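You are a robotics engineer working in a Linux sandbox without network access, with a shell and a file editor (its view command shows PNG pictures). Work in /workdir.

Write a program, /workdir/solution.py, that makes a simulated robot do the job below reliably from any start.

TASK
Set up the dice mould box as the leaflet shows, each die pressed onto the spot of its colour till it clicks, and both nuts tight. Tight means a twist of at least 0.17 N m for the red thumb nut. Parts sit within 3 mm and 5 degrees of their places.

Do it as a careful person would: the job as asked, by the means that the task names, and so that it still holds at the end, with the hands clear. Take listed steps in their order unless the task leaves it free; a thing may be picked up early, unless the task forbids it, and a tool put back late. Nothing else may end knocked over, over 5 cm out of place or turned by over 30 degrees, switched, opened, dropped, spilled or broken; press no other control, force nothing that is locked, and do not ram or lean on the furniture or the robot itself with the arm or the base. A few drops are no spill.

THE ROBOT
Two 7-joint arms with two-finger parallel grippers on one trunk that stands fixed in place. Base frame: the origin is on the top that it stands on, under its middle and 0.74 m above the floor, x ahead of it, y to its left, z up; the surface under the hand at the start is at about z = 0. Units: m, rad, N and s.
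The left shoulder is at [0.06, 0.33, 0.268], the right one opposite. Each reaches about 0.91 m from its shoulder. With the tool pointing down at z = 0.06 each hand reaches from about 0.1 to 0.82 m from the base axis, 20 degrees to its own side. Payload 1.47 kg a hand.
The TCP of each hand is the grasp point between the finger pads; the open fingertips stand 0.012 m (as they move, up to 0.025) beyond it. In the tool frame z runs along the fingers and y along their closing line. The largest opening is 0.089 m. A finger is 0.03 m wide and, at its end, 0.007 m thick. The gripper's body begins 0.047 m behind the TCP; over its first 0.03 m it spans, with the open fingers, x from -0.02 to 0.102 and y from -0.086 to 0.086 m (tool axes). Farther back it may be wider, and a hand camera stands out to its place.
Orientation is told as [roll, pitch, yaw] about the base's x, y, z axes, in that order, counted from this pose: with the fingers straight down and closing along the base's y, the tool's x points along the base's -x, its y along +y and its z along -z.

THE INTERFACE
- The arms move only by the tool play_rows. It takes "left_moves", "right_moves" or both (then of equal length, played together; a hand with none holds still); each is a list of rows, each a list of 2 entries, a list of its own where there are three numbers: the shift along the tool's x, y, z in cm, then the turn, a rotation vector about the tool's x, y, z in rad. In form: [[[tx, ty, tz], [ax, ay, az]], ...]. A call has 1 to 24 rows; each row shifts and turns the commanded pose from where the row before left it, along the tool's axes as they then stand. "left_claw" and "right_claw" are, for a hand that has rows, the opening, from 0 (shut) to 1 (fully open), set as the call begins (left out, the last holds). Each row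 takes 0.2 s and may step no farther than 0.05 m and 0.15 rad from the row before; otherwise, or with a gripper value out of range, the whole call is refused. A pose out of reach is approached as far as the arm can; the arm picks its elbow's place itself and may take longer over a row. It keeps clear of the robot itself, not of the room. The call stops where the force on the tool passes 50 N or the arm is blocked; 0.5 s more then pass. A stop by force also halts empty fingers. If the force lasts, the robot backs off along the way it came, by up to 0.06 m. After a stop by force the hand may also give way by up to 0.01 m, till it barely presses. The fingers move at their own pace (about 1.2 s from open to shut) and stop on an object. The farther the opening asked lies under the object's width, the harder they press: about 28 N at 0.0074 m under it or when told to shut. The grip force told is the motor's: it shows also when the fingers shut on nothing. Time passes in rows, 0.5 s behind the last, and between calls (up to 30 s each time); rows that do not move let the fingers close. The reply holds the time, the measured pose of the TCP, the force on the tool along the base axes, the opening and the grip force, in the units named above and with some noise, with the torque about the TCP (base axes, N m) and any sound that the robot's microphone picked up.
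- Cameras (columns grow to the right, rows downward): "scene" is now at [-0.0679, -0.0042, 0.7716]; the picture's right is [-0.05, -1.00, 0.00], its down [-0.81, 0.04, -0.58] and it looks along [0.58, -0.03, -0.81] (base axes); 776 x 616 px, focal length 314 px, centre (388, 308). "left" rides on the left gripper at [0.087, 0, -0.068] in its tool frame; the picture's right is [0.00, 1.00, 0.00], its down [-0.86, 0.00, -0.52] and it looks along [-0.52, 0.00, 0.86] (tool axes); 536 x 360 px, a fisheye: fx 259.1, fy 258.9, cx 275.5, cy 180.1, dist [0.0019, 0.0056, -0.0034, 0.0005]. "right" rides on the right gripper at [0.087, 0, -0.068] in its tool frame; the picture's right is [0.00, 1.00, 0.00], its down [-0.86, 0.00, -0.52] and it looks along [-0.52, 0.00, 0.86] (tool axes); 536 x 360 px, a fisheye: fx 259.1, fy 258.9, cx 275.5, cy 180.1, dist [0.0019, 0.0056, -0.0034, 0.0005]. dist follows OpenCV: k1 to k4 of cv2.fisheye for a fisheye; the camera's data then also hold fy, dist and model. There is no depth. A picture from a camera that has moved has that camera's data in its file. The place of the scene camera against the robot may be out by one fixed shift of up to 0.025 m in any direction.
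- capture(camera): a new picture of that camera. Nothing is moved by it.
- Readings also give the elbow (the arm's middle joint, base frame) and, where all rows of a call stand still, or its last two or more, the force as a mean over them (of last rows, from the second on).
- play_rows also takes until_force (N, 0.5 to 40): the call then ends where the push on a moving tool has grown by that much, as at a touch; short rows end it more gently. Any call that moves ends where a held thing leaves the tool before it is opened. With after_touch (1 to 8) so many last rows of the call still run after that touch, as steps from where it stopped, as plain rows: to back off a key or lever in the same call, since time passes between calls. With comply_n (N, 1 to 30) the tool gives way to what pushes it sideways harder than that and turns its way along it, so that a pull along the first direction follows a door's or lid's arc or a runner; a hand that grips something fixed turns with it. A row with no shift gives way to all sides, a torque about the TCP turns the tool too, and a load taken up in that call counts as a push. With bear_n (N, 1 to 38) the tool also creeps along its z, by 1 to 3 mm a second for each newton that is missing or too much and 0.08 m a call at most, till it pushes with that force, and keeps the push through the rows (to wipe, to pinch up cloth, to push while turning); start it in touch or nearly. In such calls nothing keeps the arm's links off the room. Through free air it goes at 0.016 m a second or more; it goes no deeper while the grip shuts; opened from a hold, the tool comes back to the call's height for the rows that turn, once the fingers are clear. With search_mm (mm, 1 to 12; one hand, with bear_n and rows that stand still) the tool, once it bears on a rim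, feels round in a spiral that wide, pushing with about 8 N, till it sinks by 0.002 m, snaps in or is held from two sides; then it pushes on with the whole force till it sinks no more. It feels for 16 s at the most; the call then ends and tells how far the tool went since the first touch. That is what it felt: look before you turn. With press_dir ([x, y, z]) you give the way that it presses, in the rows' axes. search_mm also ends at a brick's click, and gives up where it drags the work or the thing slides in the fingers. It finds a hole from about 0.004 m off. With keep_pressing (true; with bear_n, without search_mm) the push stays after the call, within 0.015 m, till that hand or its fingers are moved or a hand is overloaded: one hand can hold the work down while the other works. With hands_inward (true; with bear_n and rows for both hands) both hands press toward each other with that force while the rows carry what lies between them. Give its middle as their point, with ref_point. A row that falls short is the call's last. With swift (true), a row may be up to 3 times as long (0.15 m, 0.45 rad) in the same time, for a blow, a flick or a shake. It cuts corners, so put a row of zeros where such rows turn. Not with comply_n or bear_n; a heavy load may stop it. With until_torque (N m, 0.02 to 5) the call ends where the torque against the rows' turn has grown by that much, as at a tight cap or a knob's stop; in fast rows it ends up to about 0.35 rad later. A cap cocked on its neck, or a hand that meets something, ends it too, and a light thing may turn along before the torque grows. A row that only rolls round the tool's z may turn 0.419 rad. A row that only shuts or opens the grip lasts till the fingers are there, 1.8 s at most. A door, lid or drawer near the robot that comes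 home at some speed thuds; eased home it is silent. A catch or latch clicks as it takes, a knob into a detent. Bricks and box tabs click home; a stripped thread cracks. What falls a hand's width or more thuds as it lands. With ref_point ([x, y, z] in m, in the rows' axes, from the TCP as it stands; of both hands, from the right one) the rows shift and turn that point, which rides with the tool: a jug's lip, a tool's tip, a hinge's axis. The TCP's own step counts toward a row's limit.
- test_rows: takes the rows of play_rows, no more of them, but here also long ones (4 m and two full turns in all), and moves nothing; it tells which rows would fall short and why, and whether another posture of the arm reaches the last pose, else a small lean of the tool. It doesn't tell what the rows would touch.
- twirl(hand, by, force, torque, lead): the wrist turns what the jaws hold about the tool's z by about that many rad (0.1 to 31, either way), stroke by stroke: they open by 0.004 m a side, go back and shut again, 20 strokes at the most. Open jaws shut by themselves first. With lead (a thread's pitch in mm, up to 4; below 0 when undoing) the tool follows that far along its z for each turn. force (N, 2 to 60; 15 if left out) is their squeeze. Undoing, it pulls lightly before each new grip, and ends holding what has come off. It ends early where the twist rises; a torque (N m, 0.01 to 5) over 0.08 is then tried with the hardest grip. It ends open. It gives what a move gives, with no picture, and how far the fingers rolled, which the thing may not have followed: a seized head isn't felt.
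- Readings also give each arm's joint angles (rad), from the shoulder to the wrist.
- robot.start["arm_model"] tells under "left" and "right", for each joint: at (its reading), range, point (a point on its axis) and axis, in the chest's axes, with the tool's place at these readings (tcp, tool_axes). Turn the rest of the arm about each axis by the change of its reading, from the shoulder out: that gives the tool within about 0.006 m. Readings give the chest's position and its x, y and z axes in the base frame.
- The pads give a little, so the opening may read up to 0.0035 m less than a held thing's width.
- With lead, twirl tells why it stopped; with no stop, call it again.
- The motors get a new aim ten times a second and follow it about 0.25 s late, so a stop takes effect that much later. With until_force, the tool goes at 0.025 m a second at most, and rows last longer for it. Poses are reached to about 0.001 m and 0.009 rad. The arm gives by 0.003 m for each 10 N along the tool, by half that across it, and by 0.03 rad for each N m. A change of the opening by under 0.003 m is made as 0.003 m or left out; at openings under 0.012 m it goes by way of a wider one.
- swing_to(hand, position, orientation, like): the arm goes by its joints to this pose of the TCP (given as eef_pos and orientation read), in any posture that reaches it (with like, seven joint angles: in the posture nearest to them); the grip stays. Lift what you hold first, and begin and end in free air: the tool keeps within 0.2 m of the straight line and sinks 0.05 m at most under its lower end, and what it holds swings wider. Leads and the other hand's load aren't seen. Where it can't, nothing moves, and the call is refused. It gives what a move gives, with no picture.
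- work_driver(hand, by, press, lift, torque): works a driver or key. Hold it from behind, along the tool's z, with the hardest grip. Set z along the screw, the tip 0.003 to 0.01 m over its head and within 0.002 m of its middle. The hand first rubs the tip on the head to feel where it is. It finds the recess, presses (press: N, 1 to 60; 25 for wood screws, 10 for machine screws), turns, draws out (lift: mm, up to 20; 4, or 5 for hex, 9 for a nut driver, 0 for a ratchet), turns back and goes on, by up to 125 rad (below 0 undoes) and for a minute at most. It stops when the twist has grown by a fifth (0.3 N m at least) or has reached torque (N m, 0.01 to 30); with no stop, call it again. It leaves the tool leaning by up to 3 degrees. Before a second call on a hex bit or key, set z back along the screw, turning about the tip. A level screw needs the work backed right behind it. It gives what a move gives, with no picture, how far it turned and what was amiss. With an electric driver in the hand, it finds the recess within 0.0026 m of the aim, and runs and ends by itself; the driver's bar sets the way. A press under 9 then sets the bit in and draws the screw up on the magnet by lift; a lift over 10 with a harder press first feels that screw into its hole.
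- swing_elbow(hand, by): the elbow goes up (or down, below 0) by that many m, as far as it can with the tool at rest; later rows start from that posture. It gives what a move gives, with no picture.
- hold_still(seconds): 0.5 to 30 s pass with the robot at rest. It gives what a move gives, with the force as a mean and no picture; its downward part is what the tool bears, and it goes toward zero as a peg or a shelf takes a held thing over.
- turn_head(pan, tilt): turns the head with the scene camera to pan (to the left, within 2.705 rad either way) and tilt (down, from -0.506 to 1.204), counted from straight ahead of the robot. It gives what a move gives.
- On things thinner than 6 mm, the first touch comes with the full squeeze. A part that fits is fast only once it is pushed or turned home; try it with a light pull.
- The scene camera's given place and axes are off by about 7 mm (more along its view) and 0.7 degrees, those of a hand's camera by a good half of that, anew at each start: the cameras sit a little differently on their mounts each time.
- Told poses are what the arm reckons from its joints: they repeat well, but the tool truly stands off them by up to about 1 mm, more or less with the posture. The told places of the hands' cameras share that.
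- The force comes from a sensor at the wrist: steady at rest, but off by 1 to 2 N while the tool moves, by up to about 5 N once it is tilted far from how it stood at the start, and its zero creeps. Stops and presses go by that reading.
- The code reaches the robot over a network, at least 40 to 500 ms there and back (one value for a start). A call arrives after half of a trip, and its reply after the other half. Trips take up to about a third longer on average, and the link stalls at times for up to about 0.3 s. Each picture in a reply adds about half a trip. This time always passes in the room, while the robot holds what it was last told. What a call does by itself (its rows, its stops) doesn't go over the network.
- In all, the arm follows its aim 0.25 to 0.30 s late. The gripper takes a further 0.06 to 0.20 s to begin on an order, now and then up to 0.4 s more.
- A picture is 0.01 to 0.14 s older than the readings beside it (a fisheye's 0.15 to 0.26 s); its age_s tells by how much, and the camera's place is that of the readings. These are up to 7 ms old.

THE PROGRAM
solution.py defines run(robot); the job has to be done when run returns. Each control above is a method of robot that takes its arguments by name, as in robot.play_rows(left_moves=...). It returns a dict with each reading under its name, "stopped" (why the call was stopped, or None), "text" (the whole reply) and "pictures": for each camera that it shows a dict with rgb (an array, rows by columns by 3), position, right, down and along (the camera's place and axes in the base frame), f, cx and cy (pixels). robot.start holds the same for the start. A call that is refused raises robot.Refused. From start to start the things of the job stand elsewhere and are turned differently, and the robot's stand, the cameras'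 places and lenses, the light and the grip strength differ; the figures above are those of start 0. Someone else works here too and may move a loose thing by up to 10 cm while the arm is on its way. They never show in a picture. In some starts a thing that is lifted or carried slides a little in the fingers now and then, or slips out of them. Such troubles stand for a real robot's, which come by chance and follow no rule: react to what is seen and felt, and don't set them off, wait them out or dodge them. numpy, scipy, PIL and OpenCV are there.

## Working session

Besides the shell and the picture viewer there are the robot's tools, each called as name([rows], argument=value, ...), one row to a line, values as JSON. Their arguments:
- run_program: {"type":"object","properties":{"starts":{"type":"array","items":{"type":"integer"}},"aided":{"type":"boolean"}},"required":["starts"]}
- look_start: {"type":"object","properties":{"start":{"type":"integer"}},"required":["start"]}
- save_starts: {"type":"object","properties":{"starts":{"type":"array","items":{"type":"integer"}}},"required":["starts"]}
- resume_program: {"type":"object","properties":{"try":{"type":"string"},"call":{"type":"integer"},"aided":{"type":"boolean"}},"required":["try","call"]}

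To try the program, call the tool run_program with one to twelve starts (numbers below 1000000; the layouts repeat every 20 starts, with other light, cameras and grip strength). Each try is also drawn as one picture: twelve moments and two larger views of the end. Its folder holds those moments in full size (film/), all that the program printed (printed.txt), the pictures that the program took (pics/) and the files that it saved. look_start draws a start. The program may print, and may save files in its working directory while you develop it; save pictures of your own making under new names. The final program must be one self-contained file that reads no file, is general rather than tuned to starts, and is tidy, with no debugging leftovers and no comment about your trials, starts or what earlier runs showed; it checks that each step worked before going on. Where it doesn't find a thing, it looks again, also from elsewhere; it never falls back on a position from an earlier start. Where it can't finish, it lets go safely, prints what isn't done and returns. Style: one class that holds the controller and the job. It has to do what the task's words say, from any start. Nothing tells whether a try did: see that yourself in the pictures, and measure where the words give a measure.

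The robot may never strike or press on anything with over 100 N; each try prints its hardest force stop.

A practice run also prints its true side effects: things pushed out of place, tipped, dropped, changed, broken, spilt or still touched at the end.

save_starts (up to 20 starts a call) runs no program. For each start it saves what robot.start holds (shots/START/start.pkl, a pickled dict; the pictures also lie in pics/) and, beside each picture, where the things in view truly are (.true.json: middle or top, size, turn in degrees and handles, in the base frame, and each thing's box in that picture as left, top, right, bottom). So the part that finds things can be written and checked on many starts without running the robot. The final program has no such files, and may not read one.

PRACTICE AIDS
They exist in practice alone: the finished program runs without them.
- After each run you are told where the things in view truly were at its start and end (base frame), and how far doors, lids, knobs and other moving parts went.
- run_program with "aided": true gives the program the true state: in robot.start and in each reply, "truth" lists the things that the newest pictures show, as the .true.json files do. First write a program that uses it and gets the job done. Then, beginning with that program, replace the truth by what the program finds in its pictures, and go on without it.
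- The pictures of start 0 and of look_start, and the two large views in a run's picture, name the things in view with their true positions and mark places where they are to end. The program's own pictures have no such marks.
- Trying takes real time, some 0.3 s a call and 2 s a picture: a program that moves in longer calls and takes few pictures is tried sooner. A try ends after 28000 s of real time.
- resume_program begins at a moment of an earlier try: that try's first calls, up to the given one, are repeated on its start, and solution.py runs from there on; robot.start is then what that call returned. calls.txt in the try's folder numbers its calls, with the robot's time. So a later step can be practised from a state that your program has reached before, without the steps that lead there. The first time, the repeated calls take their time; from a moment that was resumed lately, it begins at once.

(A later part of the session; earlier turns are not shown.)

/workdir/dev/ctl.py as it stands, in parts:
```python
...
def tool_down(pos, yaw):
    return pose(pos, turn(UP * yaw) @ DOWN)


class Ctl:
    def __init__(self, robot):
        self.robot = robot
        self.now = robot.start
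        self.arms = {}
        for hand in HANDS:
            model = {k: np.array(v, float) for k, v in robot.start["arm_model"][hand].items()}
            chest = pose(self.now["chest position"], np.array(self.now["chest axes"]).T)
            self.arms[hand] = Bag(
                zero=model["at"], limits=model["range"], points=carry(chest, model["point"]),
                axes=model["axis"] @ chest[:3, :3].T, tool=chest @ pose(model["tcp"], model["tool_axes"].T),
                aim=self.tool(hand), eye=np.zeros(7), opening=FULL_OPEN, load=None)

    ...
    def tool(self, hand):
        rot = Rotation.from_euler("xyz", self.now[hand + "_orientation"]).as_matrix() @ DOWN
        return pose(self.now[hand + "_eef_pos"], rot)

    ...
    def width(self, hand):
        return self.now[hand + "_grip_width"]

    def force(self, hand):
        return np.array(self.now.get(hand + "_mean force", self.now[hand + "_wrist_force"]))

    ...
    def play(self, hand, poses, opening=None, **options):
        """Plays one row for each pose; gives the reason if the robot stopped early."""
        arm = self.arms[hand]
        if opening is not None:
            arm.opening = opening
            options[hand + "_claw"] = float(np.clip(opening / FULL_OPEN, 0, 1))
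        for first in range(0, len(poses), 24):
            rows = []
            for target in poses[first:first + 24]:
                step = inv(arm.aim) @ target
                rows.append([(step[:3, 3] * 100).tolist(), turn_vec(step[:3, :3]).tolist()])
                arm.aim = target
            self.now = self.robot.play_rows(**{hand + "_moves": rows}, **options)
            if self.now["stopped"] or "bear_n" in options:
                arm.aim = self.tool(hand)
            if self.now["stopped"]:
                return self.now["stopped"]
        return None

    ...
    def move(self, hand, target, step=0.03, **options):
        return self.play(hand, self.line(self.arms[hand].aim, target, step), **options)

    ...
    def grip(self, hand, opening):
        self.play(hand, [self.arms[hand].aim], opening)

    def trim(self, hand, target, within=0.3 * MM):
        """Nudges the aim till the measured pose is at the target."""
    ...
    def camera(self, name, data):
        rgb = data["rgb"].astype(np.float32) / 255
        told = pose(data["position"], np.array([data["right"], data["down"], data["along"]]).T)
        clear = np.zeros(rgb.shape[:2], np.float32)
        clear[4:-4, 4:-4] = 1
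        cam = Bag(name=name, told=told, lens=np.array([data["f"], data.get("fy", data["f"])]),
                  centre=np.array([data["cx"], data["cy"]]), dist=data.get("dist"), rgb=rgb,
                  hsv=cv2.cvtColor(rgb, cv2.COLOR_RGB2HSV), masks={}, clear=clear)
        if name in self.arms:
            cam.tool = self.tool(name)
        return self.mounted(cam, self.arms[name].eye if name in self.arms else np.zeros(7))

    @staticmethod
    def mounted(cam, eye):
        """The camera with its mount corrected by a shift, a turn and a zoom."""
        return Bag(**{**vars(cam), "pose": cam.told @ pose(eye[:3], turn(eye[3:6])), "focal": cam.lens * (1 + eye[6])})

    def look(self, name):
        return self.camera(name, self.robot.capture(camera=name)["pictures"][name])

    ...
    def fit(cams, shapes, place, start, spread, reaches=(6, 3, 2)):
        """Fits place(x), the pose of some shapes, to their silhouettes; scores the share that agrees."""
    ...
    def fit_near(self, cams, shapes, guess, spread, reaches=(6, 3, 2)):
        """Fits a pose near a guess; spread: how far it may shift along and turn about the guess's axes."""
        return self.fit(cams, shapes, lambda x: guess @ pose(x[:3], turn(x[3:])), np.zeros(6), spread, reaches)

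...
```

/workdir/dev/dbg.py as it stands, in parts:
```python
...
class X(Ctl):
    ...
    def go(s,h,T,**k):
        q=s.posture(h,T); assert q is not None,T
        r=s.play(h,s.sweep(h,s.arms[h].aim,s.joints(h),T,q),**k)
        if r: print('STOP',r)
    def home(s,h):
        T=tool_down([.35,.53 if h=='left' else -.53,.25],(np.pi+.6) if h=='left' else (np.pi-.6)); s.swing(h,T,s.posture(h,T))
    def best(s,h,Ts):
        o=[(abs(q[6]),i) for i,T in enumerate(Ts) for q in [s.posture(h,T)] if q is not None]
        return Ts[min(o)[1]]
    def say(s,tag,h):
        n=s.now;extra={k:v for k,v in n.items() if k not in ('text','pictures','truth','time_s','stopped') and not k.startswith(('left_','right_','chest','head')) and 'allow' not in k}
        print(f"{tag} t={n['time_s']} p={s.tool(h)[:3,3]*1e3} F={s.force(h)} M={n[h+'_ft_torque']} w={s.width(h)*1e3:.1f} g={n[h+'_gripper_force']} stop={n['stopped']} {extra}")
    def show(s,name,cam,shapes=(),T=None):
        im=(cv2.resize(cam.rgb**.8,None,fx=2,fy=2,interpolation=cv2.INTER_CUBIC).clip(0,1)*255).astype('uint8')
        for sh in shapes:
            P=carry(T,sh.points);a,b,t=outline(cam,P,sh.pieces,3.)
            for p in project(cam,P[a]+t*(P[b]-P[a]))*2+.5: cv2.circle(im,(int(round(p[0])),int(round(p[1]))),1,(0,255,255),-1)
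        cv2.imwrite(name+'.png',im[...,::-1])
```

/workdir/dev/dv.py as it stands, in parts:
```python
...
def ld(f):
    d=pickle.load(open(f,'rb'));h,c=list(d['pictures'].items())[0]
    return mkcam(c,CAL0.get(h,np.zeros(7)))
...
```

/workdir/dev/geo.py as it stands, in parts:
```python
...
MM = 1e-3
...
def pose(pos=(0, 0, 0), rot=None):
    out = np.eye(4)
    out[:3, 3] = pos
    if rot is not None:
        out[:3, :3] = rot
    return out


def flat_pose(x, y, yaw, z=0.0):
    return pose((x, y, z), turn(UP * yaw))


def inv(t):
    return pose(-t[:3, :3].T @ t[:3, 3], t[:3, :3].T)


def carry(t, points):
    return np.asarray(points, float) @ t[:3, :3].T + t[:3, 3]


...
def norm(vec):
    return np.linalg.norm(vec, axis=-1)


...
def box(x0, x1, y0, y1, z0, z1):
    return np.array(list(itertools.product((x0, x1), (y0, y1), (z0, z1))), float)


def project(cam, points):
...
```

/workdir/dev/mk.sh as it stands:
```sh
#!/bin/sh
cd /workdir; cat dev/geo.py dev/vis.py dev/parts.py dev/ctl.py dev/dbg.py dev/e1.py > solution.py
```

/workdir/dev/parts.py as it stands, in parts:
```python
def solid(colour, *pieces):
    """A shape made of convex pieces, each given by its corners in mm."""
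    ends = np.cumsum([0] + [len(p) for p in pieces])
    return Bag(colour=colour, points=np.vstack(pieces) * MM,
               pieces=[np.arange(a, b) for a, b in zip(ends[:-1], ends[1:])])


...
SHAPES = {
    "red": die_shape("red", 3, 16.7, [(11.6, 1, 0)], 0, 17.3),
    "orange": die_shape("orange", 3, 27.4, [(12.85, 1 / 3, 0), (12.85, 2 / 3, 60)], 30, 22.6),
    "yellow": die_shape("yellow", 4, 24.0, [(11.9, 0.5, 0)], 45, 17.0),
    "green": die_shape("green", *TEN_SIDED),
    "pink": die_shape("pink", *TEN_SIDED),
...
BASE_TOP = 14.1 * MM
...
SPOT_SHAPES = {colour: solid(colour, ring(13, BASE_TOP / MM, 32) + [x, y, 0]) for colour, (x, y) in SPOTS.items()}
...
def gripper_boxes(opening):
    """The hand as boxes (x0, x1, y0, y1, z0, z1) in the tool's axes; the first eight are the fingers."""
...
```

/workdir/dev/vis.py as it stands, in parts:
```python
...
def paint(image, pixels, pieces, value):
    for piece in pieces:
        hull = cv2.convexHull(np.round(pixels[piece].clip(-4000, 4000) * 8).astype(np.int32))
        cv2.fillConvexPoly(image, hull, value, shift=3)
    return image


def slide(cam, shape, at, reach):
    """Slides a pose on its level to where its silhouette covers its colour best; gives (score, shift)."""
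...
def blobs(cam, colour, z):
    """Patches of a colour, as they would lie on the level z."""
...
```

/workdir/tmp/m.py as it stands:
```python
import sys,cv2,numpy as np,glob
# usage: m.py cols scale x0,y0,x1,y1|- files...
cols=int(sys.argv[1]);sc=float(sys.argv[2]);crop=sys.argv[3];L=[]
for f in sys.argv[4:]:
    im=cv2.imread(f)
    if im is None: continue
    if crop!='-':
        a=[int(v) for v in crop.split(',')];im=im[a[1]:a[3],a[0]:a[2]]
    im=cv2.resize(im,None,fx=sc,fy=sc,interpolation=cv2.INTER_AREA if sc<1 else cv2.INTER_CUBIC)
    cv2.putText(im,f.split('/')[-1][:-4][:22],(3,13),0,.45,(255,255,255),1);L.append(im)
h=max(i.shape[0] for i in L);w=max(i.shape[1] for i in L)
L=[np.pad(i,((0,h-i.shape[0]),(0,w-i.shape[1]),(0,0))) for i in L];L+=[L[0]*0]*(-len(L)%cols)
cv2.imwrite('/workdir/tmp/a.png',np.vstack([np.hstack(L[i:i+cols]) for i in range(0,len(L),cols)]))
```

View /workdir/tmp/a.png

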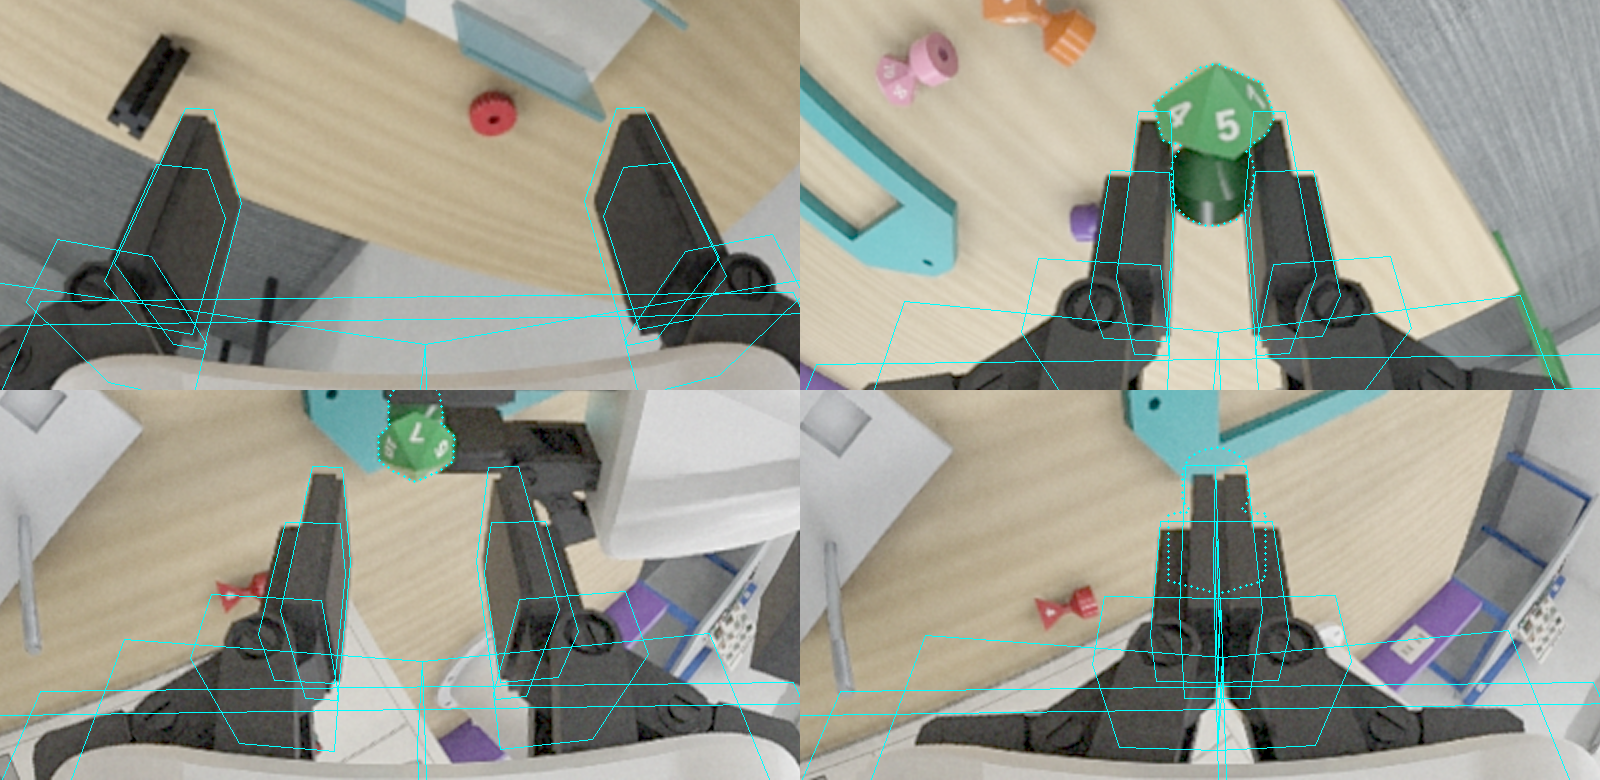

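```bash
cd /workdir; export OMP_NUM_THREADS=1 OPENBLAS_NUM_THREADS=1
python - <<'E'
s=open('dev/ctl.py').read()
s=s.replace('''            if self.now["stopped"] or "bear_n" in options:
                arm.aim = self.tool(hand)
''','''            self.heard += [self.now["heard"]] if self.now.get("heard") else []
            astray = norm(self.tool(hand)[:3, 3] - arm.aim[:3, 3]) > 2 * MM and norm(self.force(hand)) < 2.5
            if self.now["stopped"] or astray:
                if astray: print('astray',(self.tool(hand)[:3, 3] - arm.aim[:3, 3])*1e3)
                arm.aim = self.tool(hand)
''')
s=s.replace("        self.arms = {}\n","        self.arms = {}\n        self.heard = []\n")
s=s.replace('''        if name in self.arms:
            cam.tool = self.tool(name)
        return self.mounted(cam, self.arms[name].eye if name in self.arms else np.zeros(7))
''','''        cam = self.mounted(cam, self.arms[name].eye if name in self.arms else np.zeros(7))
        if name in self.arms:
            cam.tool = self.tool(name)
            clear[292:] = 0
            for finger in gripper_boxes(self.width(name))[[0, 1, 4, 5]]:
                paint(clear, project(cam, carry(cam.tool, box(*finger))), [slice(None)], 0.0)
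            cam.clear = cv2.erode(clear, np.ones((3, 3), np.uint8))
        return cam
''')
s+='''
    def find_flat(self, cam, shape, near, period, reach=25, z=0.0):
        tries = []
        for yaw in np.arange(0, period, 0.15):
            score, shift = slide(cam, shape, flat_pose(*near[:2], yaw, z), reach)
            tries.append((score, *(near[:2] + shift), yaw))
        found = [self.fit([cam], [shape], lambda x: flat_pose(*x, z), start, [.01, .01, .3], (6, 4, 3, 2))
                 for _, *start in sorted(tries)[-3:]]
        return max(found, key=lambda f: f.score)
'''
open('dev/ctl.py','w').write(s)
s=open('dev/dbg.py').read()
s=s.replace("and 'allow' not in k}","and 'allow' not in k and not k.startswith('stopped in')}").replace("stop={n['stopped']}","stop={(n['stopped'] or '')[8:75]}")
open('dev/dbg.py','w').write(s)
E
cat > dev/e1.py <<'E'
def posts(s):
    h='left';S=SHAPES['post']
    s.home('right');s.home('left')
    posts=[(.541,.184),(.596,.255),(.364,.166),(.338,.214)]
    for i,(p,(sx,sy)) in enumerate(zip(posts,[(1,1),(-1,1),(1,-1),(-1,-1)])):
        p=np.array(p)
        s.go(h,tool_down([*p,.16],np.pi),opening=.04)
        c=s.look(h);f=s.find_flat(c,S,p,np.pi/2,60);print('post',f.x,f.score);P=f.pose
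        G=s.best(h,[P@tool_down([0,0,.055],k*np.pi/2) for k in range(4)]);g=inv(P)@G
        s.go(h,pose([0,0,.04])@G)
        s.move(h,P@g);s.grip(h,0);s.say('grip',h)
        hold=inv(g);hold[:3,3]=(inv(s.tool(h))@P)[:3,3]*[1,0,1]
        if s.shift(h,[0,0,.1]):s.say('lift',h)
        seat=s.base@pose([sx*.075,sy*.045,BASE_TOP])
        T=s.best(h,[seat@flat_pose(0,0,k*np.pi/2)@inv(hold) for k in range(4)])
        s.go(h,pose([0,0,.085])@T);s.move(h,pose([0,0,.003])@T);s.trim(h,pose([0,0,.003])@T)
        s.shift(h,[0,0,-.013],step=.002,until_force=4);s.say('down',h)
        if s.tool(h)[2,3]>T[2,3]-.004:
            s.play(h,[s.arms[h].aim]*2,bear_n=10,search_mm=3);s.say('search',h);print(s.now['text'][-400:])
        s.grip(h,.03);s.shift(h,[0,0,.09])
def walls(s):
    h='left'
    for i,(k,p,L,seat) in enumerate([('long wall',(.489,.274),.069,flat_pose(0,.045,0,BASE_TOP)),('long wall',(.433,.275),.069,flat_pose(0,-.045,0,BASE_TOP)),
             ('short wall',(.492,.409),.039,flat_pose(.075,0,np.pi/2,BASE_TOP)),('short wall',(.436,.41),.039,flat_pose(-.075,0,np.pi/2,BASE_TOP))]):
        top=solid('teal',box(-L/MM,L/MM,-2,2,49.8,50))
        P=flat_pose(*p,np.radians(89),.005)
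        G=s.best(h,[P@tool_down([0,0,.05],k*np.pi) for k in range(2)]);g=inv(P)@G
        s.go(h,pose([0,0,.1])@G@pose([L-.092,0,0]),opening=.03)
        s.shift(h,[0,0,-.025])
        c=s.look(h);f=s.fit_near([c],[top],P,[.003,.003,.001,1e-5,1e-5,.05]);print('wall',f.x*1e3,f.score);s.show(f'w{i}',c,[top],f.pose);P=f.pose
        s.move(h,pose([0,0,.04])@P@g);s.move(h,P@g);s.trim(h,P@g);s.grip(h,0);s.say('grip',h)
        hold=inv(g);hold[:3,3]=(inv(s.tool(h))@P)[:3,3]*[1,0,1]
        if s.shift(h,[0,0,.1]):s.say('lift',h)
        T=s.best(h,[s.base@seat@flat_pose(0,0,k*np.pi)@inv(hold) for k in range(2)])
        s.go(h,pose([0,0,.09])@T);s.move(h,pose([0,0,.054])@T);s.trim(h,pose([0,0,.054])@T);print('target',T[:3,3]*1e3)
        c=s.look(h);f=s.fit_near([c],list(SPOT_SHAPES.values()),s.base,[.002,.002,1e-5,1e-5,1e-5,.02]);print('base',f.x*1e3,f.score);s.show(f'x{i}',c,[top],s.tool(h)@hold)
        s.shift(h,[0,0,-.012],step=.002,until_force=4);s.say('down',h)
        if s.tool(h)[2,3]>T[2,3]+.045:
            s.play(h,[s.arms[h].aim]*2,bear_n=8,search_mm=3);s.say('search',h)
        if s.tool(h)[2,3]<T[2,3]+.046:
            s.shift(h,[0,0,T[2,3]-s.tool(h)[2,3]-.003],step=.005,until_force=6);s.say('slide',h)
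        s.grip(h,.012);s.shift(h,[0,0,.09])
        c=s.look(h);s.show(f'y{i}',c)
    s.home(h)
def frame(s):
    h='right';S=SHAPES['frame'];p=np.array([.435,-.3])
    s.go(h,tool_down([*p,.2],np.pi),opening=.04)
    c=s.look(h);f=s.find_flat(c,S,p,np.pi,80);print('frame',f.x,f.score);P=f.pose;s.show('f0',c,[S],P)
    G=s.best(h,[P@tool_down([0,y,.0265],k*np.pi) for k in range(2) for y in (-.04675,.04675)]);g=inv(P)@G
    s.go(h,pose([0,0,.1])@G)
    c=s.look(h);f=s.fit_near([c],[S],P,[.003,.003,1e-5,1e-5,1e-5,.05]);print('frame',f.x*1e3,f.score);P=f.pose;s.show('f1',c,[S],P)
    s.move(h,P@g);s.trim(h,P@g);s.grip(h,0);s.say('grip',h)
    hold=inv(s.tool(h))@P
    if s.shift(h,[0,0,.1]):s.say('lift',h)
    s.grip(h,0);s.say('lifted',h)
    c=s.look(h);f=s.fit_near([c],[S],s.tool(h)@hold,[.003,.003,.001,.05,.05,.05]);print('inhand',f.x*1e3,f.score);s.show('f2',c,[S],f.pose)
    hold=inv(s.tool(h))@f.pose
    T=s.best(h,[s.base@flat_pose(0,0,k*np.pi,.064)@inv(hold) for k in range(2)])
    s.go(h,pose([0,0,.04])@T);s.move(h,pose([0,0,.028])@T);s.trim(h,pose([0,0,.028])@T);print('target',T[:3,3]*1e3)
    c=s.look(h);f=s.fit_near([c],list(SPOT_SHAPES.values()),s.base,[.002,.002,1e-5,1e-5,1e-5,.02]);print('base',f.x*1e3,f.score);s.show('f3',c,[S],s.tool(h)@hold)
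    s.shift(h,[0,0,-.031],step=.003,until_force=4);s.say('down',h)
    if s.tool(h)[2,3]>T[2,3]+.018:
        s.play(h,[s.arms[h].aim]*2,bear_n=8,search_mm=3);s.say('search',h)
        s.shift(h,[0,0,T[2,3]-s.tool(h)[2,3]-.003],step=.005,until_force=6);s.say('slide',h)
    s.grip(h,.03);s.shift(h,[0,0,.09]);c=s.look(h);s.show('f4',c);s.home(h)
def nuts(s):
    h='left';S=SHAPES['nut']
    for i,(p,sx) in enumerate([((.57,.39),1),((.34,.31),-1)]):
        p=np.array(p)
        s.go(h,tool_down([*p,.14],np.pi),opening=.04)
        c=s.look(h);b=min([b for b in blobs(c,'red',.008) if b.area>3e-4],key=lambda b:norm(b.middle[:2]-p))
        f=s.find_flat(c,S,b.middle,.1);print('nut',f.x,f.score);P=f.pose
        G=tool_down([*P[:2,3],.027],np.pi)
        s.move(h,pose([0,0,.04])@G);c=s.look(h);f=s.fit_near([c],[S],P,[.003,.003,1e-5,1e-5,1e-5,1e-5]);print('nut',f.x*1e3,f.score);P=f.pose;s.show(f'n{i}',c,[S],P)
        G=tool_down([*P[:2,3],.027],np.pi);s.move(h,G);s.trim(h,G);s.grip(h,0);s.say('grip',h)
        if s.shift(h,[0,0,.12]):s.say('lift',h)
        T=tool_down(carry(s.base,[sx*.104,0,.074+.027]),np.pi)
        s.go(h,pose([0,0,.04])@T);s.move(h,pose([0,0,.018])@T);s.trim(h,pose([0,0,.018])@T);print('target',T[:3,3]*1e3)
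        c=s.look(h);s.show(f'o{i}',c)
        s.shift(h,[0,0,-.02],step=.002,until_force=3);s.say('down',h)
        s.play(h,[s.arms[h].aim]*2,bear_n=4);s.say('bear',h)
        for j in range(4):
            s.now=s.robot.twirl(hand=h,by=12.5,force=15,torque=.22,lead=1.0);s.say('twirl',h);print(s.now['text'][-350:])
            s.arms[h].aim=s.tool(h)
            if s.now['stopped']:break
        s.grip(h,.04);s.shift(h,[0,0,.06]);c=s.look(h);s.show(f'r{i}',c)
    s.home(h)
def run(robot):
    s=X(robot)
    posts(s);print('---');walls(s);print('---');frame(s);print('---');nuts(s)
E
dev/mk.sh; cat > tmp/t3.py <<'E'
exec(open('dev/dv.py').read());exec(open('dev/parts.py').read());exec(open('dev/ctl.py').read())
for b in blobs(ld('runs/008_start0/rack2.pkl'),'red',.008): print(b.middle,b.area*1e6)
E
python tmp/t3.py
```

```text
[0.54 0.43 0.01] 586.7864116140114
[0.32 0.3  0.01] 680.1374504453127
[0.18 0.01 0.01] 313.93809523170967
[0.15 0.03 0.01] 406.7985946808282
```

```bash
cd /workdir; sed -i 's/((.57,.39),1),((.34,.31),-1)/((.54,.43),1),((.32,.30),-1)/' dev/e1.py; dev/mk.sh
```

```text
(no output)
```

run_program(starts=[0])

```text
start 0: the program ran to its end; ended at 506 s after 213 calls; force stops 0; side effects: none; picture: runs/012_start0/film.png
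truly, at the start (base frame, m): mould base middle [0.526, 0.01, 0.044], turned -150.0 degrees; grooved post middle [0.364, 0.166, 0.029], turned 78.0 degrees; grooved post middle [0.596, 0.255, 0.029], turned -12.0 degrees; grooved post middle [0.338, 0.214, 0.029], turned 29.0 degrees; grooved post middle [0.541, 0.184, 0.029], turned -93.0 degrees; long acrylic wall middle [0.433, 0.275, 0.03], turned 89.0 degrees; long acrylic wall middle [0.489, 0.274, 0.03], turned 89.0 degrees; short acrylic wall middle [0.436, 0.41, 0.03], turned 89.0 degrees; short acrylic wall middle [0.492, 0.409, 0.03], turned 89.0 degrees; clamp frame middle [0.435, -0.3, 0.005], turned 88.0 degrees; red four-sided die middle [0.336, -0.128, 0.006], turned 6.0 degrees; orange six-sided die middle [0.613, -0.339, 0.01], turned -174.0 degrees; yellow eight-sided die middle [0.528, -0.232, 0.009], turned 177.0 degrees; green ten-sided die middle [0.664, -0.368, 0.01], turned -130.0 degrees; pink percentile die middle [0.552, -0.325, 0.01], turned -15.0 degrees; blue twelve-sided die middle [0.566, -0.173, 0.01], turned 177.0 degrees
truly, at the end (base frame, m): mould base middle [0.526, 0.01, 0.044], turned -150.0 degrees; grooved post middle [0.439, 0.011, 0.036], turned 30.0 degrees; grooved post middle [0.613, 0.009, 0.036], turned -60.0 degrees; grooved post middle [0.568, 0.087, 0.036], turned 30.0 degrees; grooved post middle [0.484, -0.066, 0.036], turned -150.0 degrees; long acrylic wall middle [0.503, 0.049, 0.039], turned -150.0 degrees; long acrylic wall middle [0.548, -0.029, 0.039], turned -150.0 degrees; short acrylic wall middle [0.59, 0.048, 0.039], turned -60.0 degrees; short acrylic wall middle [0.461, -0.027, 0.039], turned -60.0 degrees; clamp frame middle [0.525,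 0.01, 0.078], turned 30.0 degrees; red four-sided die middle [0.336, -0.128, 0.006], turned 6.0 degrees; orange six-sided die middle [0.613, -0.339, 0.01], turned -174.0 degrees; yellow eight-sided die middle [0.528, -0.232, 0.009], turned 177.0 degrees; green ten-sided die middle [0.664, -0.368, 0.01], turned -130.0 degrees; pink percentile die middle [0.552, -0.325, 0.01], turned -15.0 degrees; blue twelve-sided die middle [0.566, -0.173, 0.01], turned 177.0 degrees
0.41 0.17] M=[-0.05, 0.02, 0.0] w=38.2 g=0.1 stop= {'fingers rolled': 12.497, 'strokes': 5}
0.03, -0.01, 0.0]
right_grip_width: 0.0302
right_gripper_force: 0.1
right_joint angles: [-0.581, -0.41, -0.017, 2.377, -0.009, 1.175, 0.005]
right_elbow: [0.0018, -0.2931, 0.558]
chest position: [0.0001, -0.0001, 0.2679]
chest axes: [[1.0, 0.0, 0.0], [0.0, 1.0, 0.0], [0.0, 0.0, 1.0]]
head pan, tilt: [-0.045, 0.946]
fingers rolled: 12.497
strokes: 5
twirl t=394.9 p=[435.5 -42.  101.4] F=[0.01 0.29 0.18] M=[-0.02, -0.01, -0.01] w=38.2 g=0.0 stop= {'fingers rolled': 12.497, 'strokes': 5}
-0.02, 0.01, 0.0]
right_grip_width: 0.0302
right_gripper_force: 0.0
right_joint angles: [-0.581, -0.41, -0.017, 2.377, -0.009, 1.175, 0.005]
right_elbow: [0.0018, -0.2931, 0.558]
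chest position: [0.0001, -0.0001, 0.2679]
chest axes: [[1.0, 0.0, 0.0], [0.0, 1.0, 0.0], [0.0, 0.0, 1.0]]
head pan, tilt: [-0.045, 0.946]
fingers rolled: 12.497
strokes: 5
twirl t=455.7 p=[435.4 -42.  100.7] F=[0.   0.24 0.13] M=[-0.03, -0.03, -0.01] w=38.2 g=0.1 stop=t at the wrist rose to the torque asked for {'fingers rolled': 8.57, 'strokes': 7}
rce: 0.1
right_joint angles: [-0.579, -0.41, -0.019, 2.377, -0.009, 1.175, 0.005]
right_elbow: [0.0018, -0.2931, 0.558]
chest position: [0.0001, -0.0001, 0.2679]
chest axes: [[1.0, 0.0, 0.0], [0.0, 1.0, 0.0], [0.0, 0.0, 1.0]]
head pan, tilt: [-0.045, 0.946]
fingers rolled: 8.57
strokes: 7
stopped: the twist at the wrist rose to the torque asked for
nut [0.32 0.3  0.04] 0.7261099817592122
astray [ 0.29  0.41 -2.2 ]
nut [ 0.12 -0.97 -0.    0.   -0.   -0.  ] 0.4926047750081148
grip t=468.8 p=[318.3 304.1  26.4] F=[-0.15  0.27  0.38] M=[-0.04, -0.04, 0.0] w=25.2 g=27.2 stop= {}
target [615.09  62.66 101.  ]
down t=478.7 p=[615.2  62.3 119.6] F=[-0.8 -1.2  2.1] M=[-0.07, -0.02, 0.0] w=25.2 g=27.6 stop=in row 4 (left hand): the force on the tool changed by as much as w {}
bear t=479.6 p=[615.3  63.4 119.9] F=[-1.05 -1.46  3.45] M=[-0.08, -0.01, -0.02] w=25.2 g=28.3 stop= {}
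twirl t=500.8 p=[621.1  68.9 119.5] F=[-0.47  0.63  1.85] M=[-0.05, -0.02, 0.0] w=0.0 g=22.8 stop= shut on nothing {'fingers rolled': 3.665, 'strokes': 2}
h: 0.0302
right_gripper_force: 0.2
right_joint angles: [-0.579, -0.41, -0.019, 2.377, -0.009, 1.175, 0.005]
right_elbow: [0.0018, -0.2931, 0.558]
chest position: [0.0001, -0.0001, 0.2679]
chest axes: [[1.0, 0.0, 0.0], [0.0, 1.0, 0.0], [0.0, 0.0, 1.0]]
head pan, tilt: [-0.045, 0.946]
fingers rolled: 3.665
strokes: 2
stopped: the grip shut on nothing
```

```bash
cd /workdir; grep -vE '^(right_|left_|chest|head|fingers|strokes|stopped|rce|h:|-?0\.0)' runs/012_start0/printed.txt | cut -c1-200; python tmp/m.py 4 .37 - runs/012_start0/{w0,x0,y0,y3,f1,f2,f3,f4,n0,o0,r0,r1}.png; tail -30 runs/012_start0/calls.txt | cut -c1-100 | head -3
```

```text
post [ 0.54  0.18 -0.05] 0.7933352957646246
grip t=14.2 p=[539.9 183.5  55.3] F=[-0.16 -0.04  0.12] M=[-0.01, -0.02, -0.01] w=20.2 g=27.7 stop= {}
astray [0.2  0.42 2.48]
down t=23.3 p=[483.3 -66.   62.2] F=[-0.4  0.   0.6] M=[0.02, -0.01, 0.01] w=20.2 g=27.5 stop=in row 9 (left hand): the force on the tool changed by as much as w {}
post [0.6  0.25 1.37] 0.718119744884293
grip t=32.2 p=[595.1 253.9  56.2] F=[-0.14 -0.05  0.16] M=[0.0, -0.03, 0.0] w=20.2 g=27.8 stop= {}
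astray [-1.16 -0.42  1.7 ]
astray [ 1.29  0.02 -1.72]
astray [0.52 0.47 3.42]
down t=43.1 p=[612.7   9.5  63.2] F=[-0.1 -0.1  0.6] M=[-0.02, -0.04, 0.01] w=20.2 g=27.8 stop=in row 9 (left hand): the force on the tool changed by as much as w {}
post [0.36 0.17 1.38] 0.6883927893434741
grip t=52.3 p=[362.7 165.8  54.2] F=[-0.12 -0.07  0.15] M=[0.0, 0.0, 0.01] w=20.2 g=27.6 stop= {}
down t=60.9 p=[438.   11.7  61. ] F=[ 0.1 -0.1  0.2] M=[0.01, -0.01, 0.01] w=20.2 g=28.1 stop=in row 9 (left hand): the force on the tool changed by as much as w {}
post [0.34 0.21 0.46] 0.6799163715456119
grip t=71.5 p=[335.8 214.9  54.4] F=[-0.14 -0.11 -0.08] M=[-0.03, 0.0, 0.0] w=20.2 g=28.1 stop= {}
astray [-0.16  0.45  3.04]
down t=82.6 p=[567.3  87.3  61.3] F=[-0.3  0.3  0.4] M=[-0.01, -0.02, -0.01] w=20.2 g=28.0 stop=in row 9 (left hand): the force on the tool changed by as much as w {}
---
wall [ 0.55  0.94 -0.84 -0.    0.   -4.26] 0.6642388690549575
grip t=94.2 p=[488.6 274.5  54.7] F=[-0.06  0.07 -0.01] M=[0.01, 0.01, 0.0] w=4.0 g=25.5 stop= {}
target [547.87 -28.62  64.64]
base [-0.11 -0.1   0.   -0.   -0.   -1.11] 0.9644877438238477
down t=104.2 p=[547.6 -28.9 106.5] F=[ 0.   0.1 -0.2] M=[-0.01, -0.01, 0.0] w=4.0 g=25.6 stop= {}
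astray [ 0.43 -0.98  5.22]
slide t=107.4 p=[548.3 -29.6  67. ] F=[-0.1  0.2  0.2] M=[-0.03, 0.04, -0.01] w=4.0 g=25.5 stop=in row 12 (left hand): the force on the tool changed by as much as  {}
astray [-0.9  1.2 -1.4]
wall [ 0.72  0.99 -0.48 -0.    0.   -3.35] 0.5022664541184094
grip t=123.1 p=[432.2 275.4  54.1] F=[0.31 0.16 0.03] M=[0.02, 0.01, -0.03] w=4.0 g=25.3 stop= {}
target [502.78  49.27  63.69]
base [-0.07 -0.04  0.   -0.   -0.    1.48] 0.9779134073743739
down t=134.7 p=[502.8  49.  105.4] F=[ 0.1  0.3 -0.2] M=[-0.05, 0.01, 0.0] w=4.0 g=25.4 stop= {}
astray [-0.16 -0.82  2.96]
slide t=137.8 p=[502.5  48.6  63.1] F=[0.1 0.1 0.4] M=[-0.03, 0.01, 0.0] w=4.0 g=25.8 stop=in row 12 (left hand): the force on the tool changed by as much as  {}
wall [  0.1    0.64  -0.3   -0.    -0.   -15.34] 0.4489286071669729
astray [-2.03  1.13 -0.13]
grip t=151.3 p=[491.2 408.2  55.2] F=[0.07 0.03 0.05] M=[0.0, 0.0, 0.0] w=4.0 g=25.5 stop= {}
astray [-0.94 -1.7  -1.7 ]
target [460.04 -26.8   64.6 ]
base [ 0.33  0.   -0.   -0.   -0.    0.15] 0.8208940586509146
down t=164.6 p=[460.  -26.7 106.7] F=[0.  0.  0.2] M=[-0.01, 0.01, 0.0] w=4.0 g=25.6 stop= {}
astray [ 0.6  -0.34  9.1 ]
slide t=167.6 p=[460.3 -27.6  70.1] F=[-0.1  0.4  0.8] M=[-0.07, 0.02, -0.01] w=4.0 g=25.3 stop=in row 12 (left hand): the force on the tool changed by as much as  {}
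astray [0.02 0.39 2.5 ]
wall [ 1.41  1.44 -0.61 -0.   -0.   -9.02] 0.5728551020932895
grip t=180.0 p=[434.1 411.7  55.1] F=[0.27 0.03 0.08] M=[-0.01, -0.01, 0.02] w=4.0 g=25.8 stop= {}
astray [-0.21 -0.15 -2.11]
target [590.21  47.75  64.81]
base [ 0.1   0.41  0.   -0.   -0.    0.6 ] 0.8230994691191247
down t=191.0 p=[590.3  47.7 106.7] F=[ 0.  -0.1 -0.3] M=[0.0, -0.01, 0.0] w=4.0 g=25.5 stop= {}
astray [ 0.63 -0.72  2.5 ]
slide t=194.0 p=[590.8  47.   64. ] F=[ 0.  -0.2  2.4] M=[0.01, 0.04, 0.0] w=4.0 g=24.9 stop= {}
---
frame [ 0.43 -0.3   1.54] 0.7433107557602648
frame [ 0.03 -0.41  0.   -0.    0.   -2.74] 0.8424820201692931
grip t=211.7 p=[ 388.  -298.2   26.1] F=[-0.38 -0.04  0.25] M=[-0.1, -0.06, -0.02] w=18.0 g=27.4 stop= {}
lifted t=214.1 p=[ 387.9 -298.3  126.5] F=[-0.13 -0.14 -1.  ] M=[0.02, 0.03, 0.0] w=18.0 g=27.9 stop= {}
inhand [ 0.1  -0.3   0.01  1.96  3.09  5.06] 0.8808396486033888
target [501.55  50.9   89.99]
base [-0.07  0.25  0.   -0.   -0.    1.1 ] 0.7553384029250888
astray [ 1.13 -0.54  7.01]
down t=224.4 p=[501.8  51.3  93.9] F=[-0.3 -0.1 -0.2] M=[-0.01, -0.1, -0.01] w=18.0 g=27.7 stop=in row 12 (right hand): the force on the tool changed by as much as {}
---
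nut [0.54 0.43 0.04] 0.7529370831149657
nut [ 0.15 -0.27  0.    0.    0.   -0.  ] 0.6051426576596405
grip t=240.6 p=[539.3 424.6  27.1] F=[0.17 0.04 0.32] M=[-0.03, 0.04, 0.0] w=25.2 g=27.8 stop= {}
target [435.4  -42.11 101.  ]
astray [-0.85  0.47  9.66]
down t=252.2 p=[434.8 -42.  106.9] F=[ 0.1 -0.1  0.5] M=[0.02, 0.03, -0.01] w=25.2 g=28.2 stop=in row 9 (left hand): the force on the tool changed by as much as w {}
bear t=253.2 p=[434.8 -42.  106.9] F=[-0.79  1.04  3.23] M=[0.05, 0.09, -0.01] w=25.2 g=28.1 stop= {}
twirl t=294.1 p=[435.7 -42.4 105.4] F=[0.17 0.24 0.41] M=[-0.06, 0.02, 0.0] w=38.2 g=0.0 stop= {'fingers rolled': 12.497, 'strokes': 5}
twirl t=344.6 p=[435.9 -42.5 102.8] F=[0.07 0.41 0.17] M=[-0.05, 0.02, 0.0] w=38.2 g=0.1 stop= {'fingers rolled': 12.497, 'strokes': 5}
twirl t=394.9 p=[435.5 -42.  101.4] F=[0.01 0.29 0.18] M=[-0.02, -0.01, -0.01] w=38.2 g=0.0 stop= {'fingers rolled': 12.497, 'strokes': 5}
twirl t=455.7 p=[435.4 -42.  100.7] F=[0.   0.24 0.13] M=[-0.03, -0.03, -0.01] w=38.2 g=0.1 stop=t at the wrist rose to the torque asked for {'fingers rolled': 8.57, 'strokes': 7}
nut [0.32 0.3  0.04] 0.7261099817592122
astray [ 0.29  0.41 -2.2 ]
nut [ 0.12 -0.97 -0.    0.   -0.   -0.  ] 0.4926047750081148
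grip t=468.8 p=[318.3 304.1  26.4] F=[-0.15  0.27  0.38] M=[-0.04, -0.04, 0.0] w=25.2 g=27.2 stop= {}
target [615.09  62.66 101.  ]
down t=478.7 p=[615.2  62.3 119.6] F=[-0.8 -1.2  2.1] M=[-0.07, -0.02, 0.0] w=25.2 g=27.6 stop=in row 4 (left hand): the force on the tool changed by as much as w {}
bear t=479.6 p=[615.3  63.4 119.9] F=[-1.05 -1.46  3.45] M=[-0.08, -0.01, -0.02] w=25.2 g=28.3 stop= {}
twirl t=500.8 p=[621.1  68.9 119.5] F=[-0.47  0.63  1.85] M=[-0.05, -0.02, 0.0] w=0.0 g=22.8 stop= shut on nothing {'fingers rolled': 3.665, 'strokes': 2}
184 394.9 s twirl
185 455.7 s twirl
186 456.9 s play_rows
```

View /workdir/tmp/a.png

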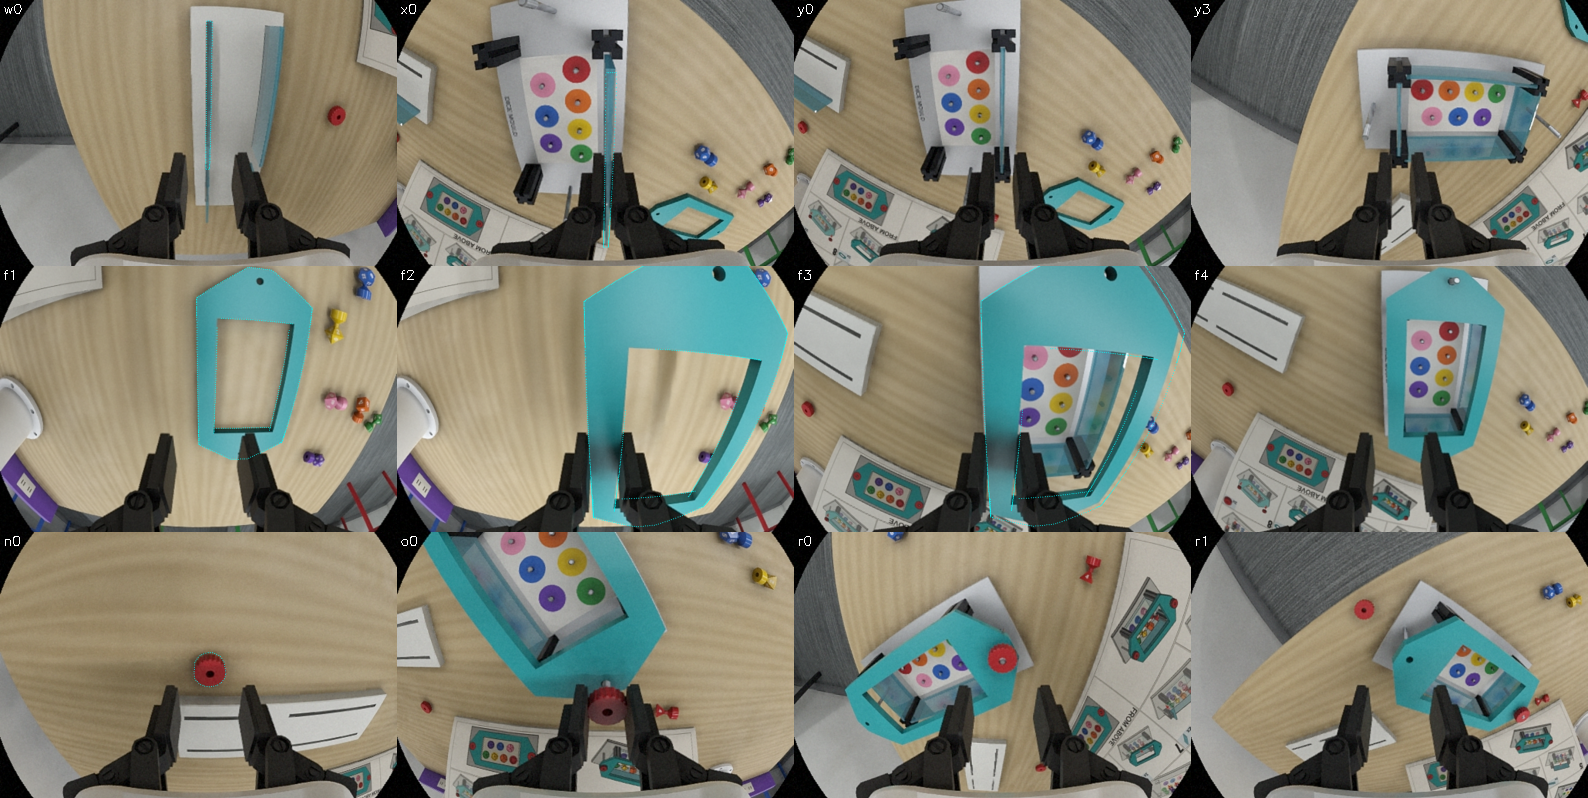

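```bash
cd /workdir; cp dev/e1.py dev/e_assembly.py; cat > dev/e1.py <<'E'
def run(robot):
    s=X(robot)
    s.home('right');s.home('left')
    n=0
    for pan,tilt in ((0,1.0),(.5,1.0),(-.5,1.0)):
        s.now=robot.turn_head(pan=pan,tilt=tilt)
        r=robot.capture(camera='scene');r['now']={k:v for k,v in s.now.items() if k!='pictures'};pickle.dump(r,open(f'scene{n}.pkl','wb'));n+=1
    for i in range(2): robot.hold_still(seconds=30)
E
dev/mk.sh
```

```text
(no output)
```

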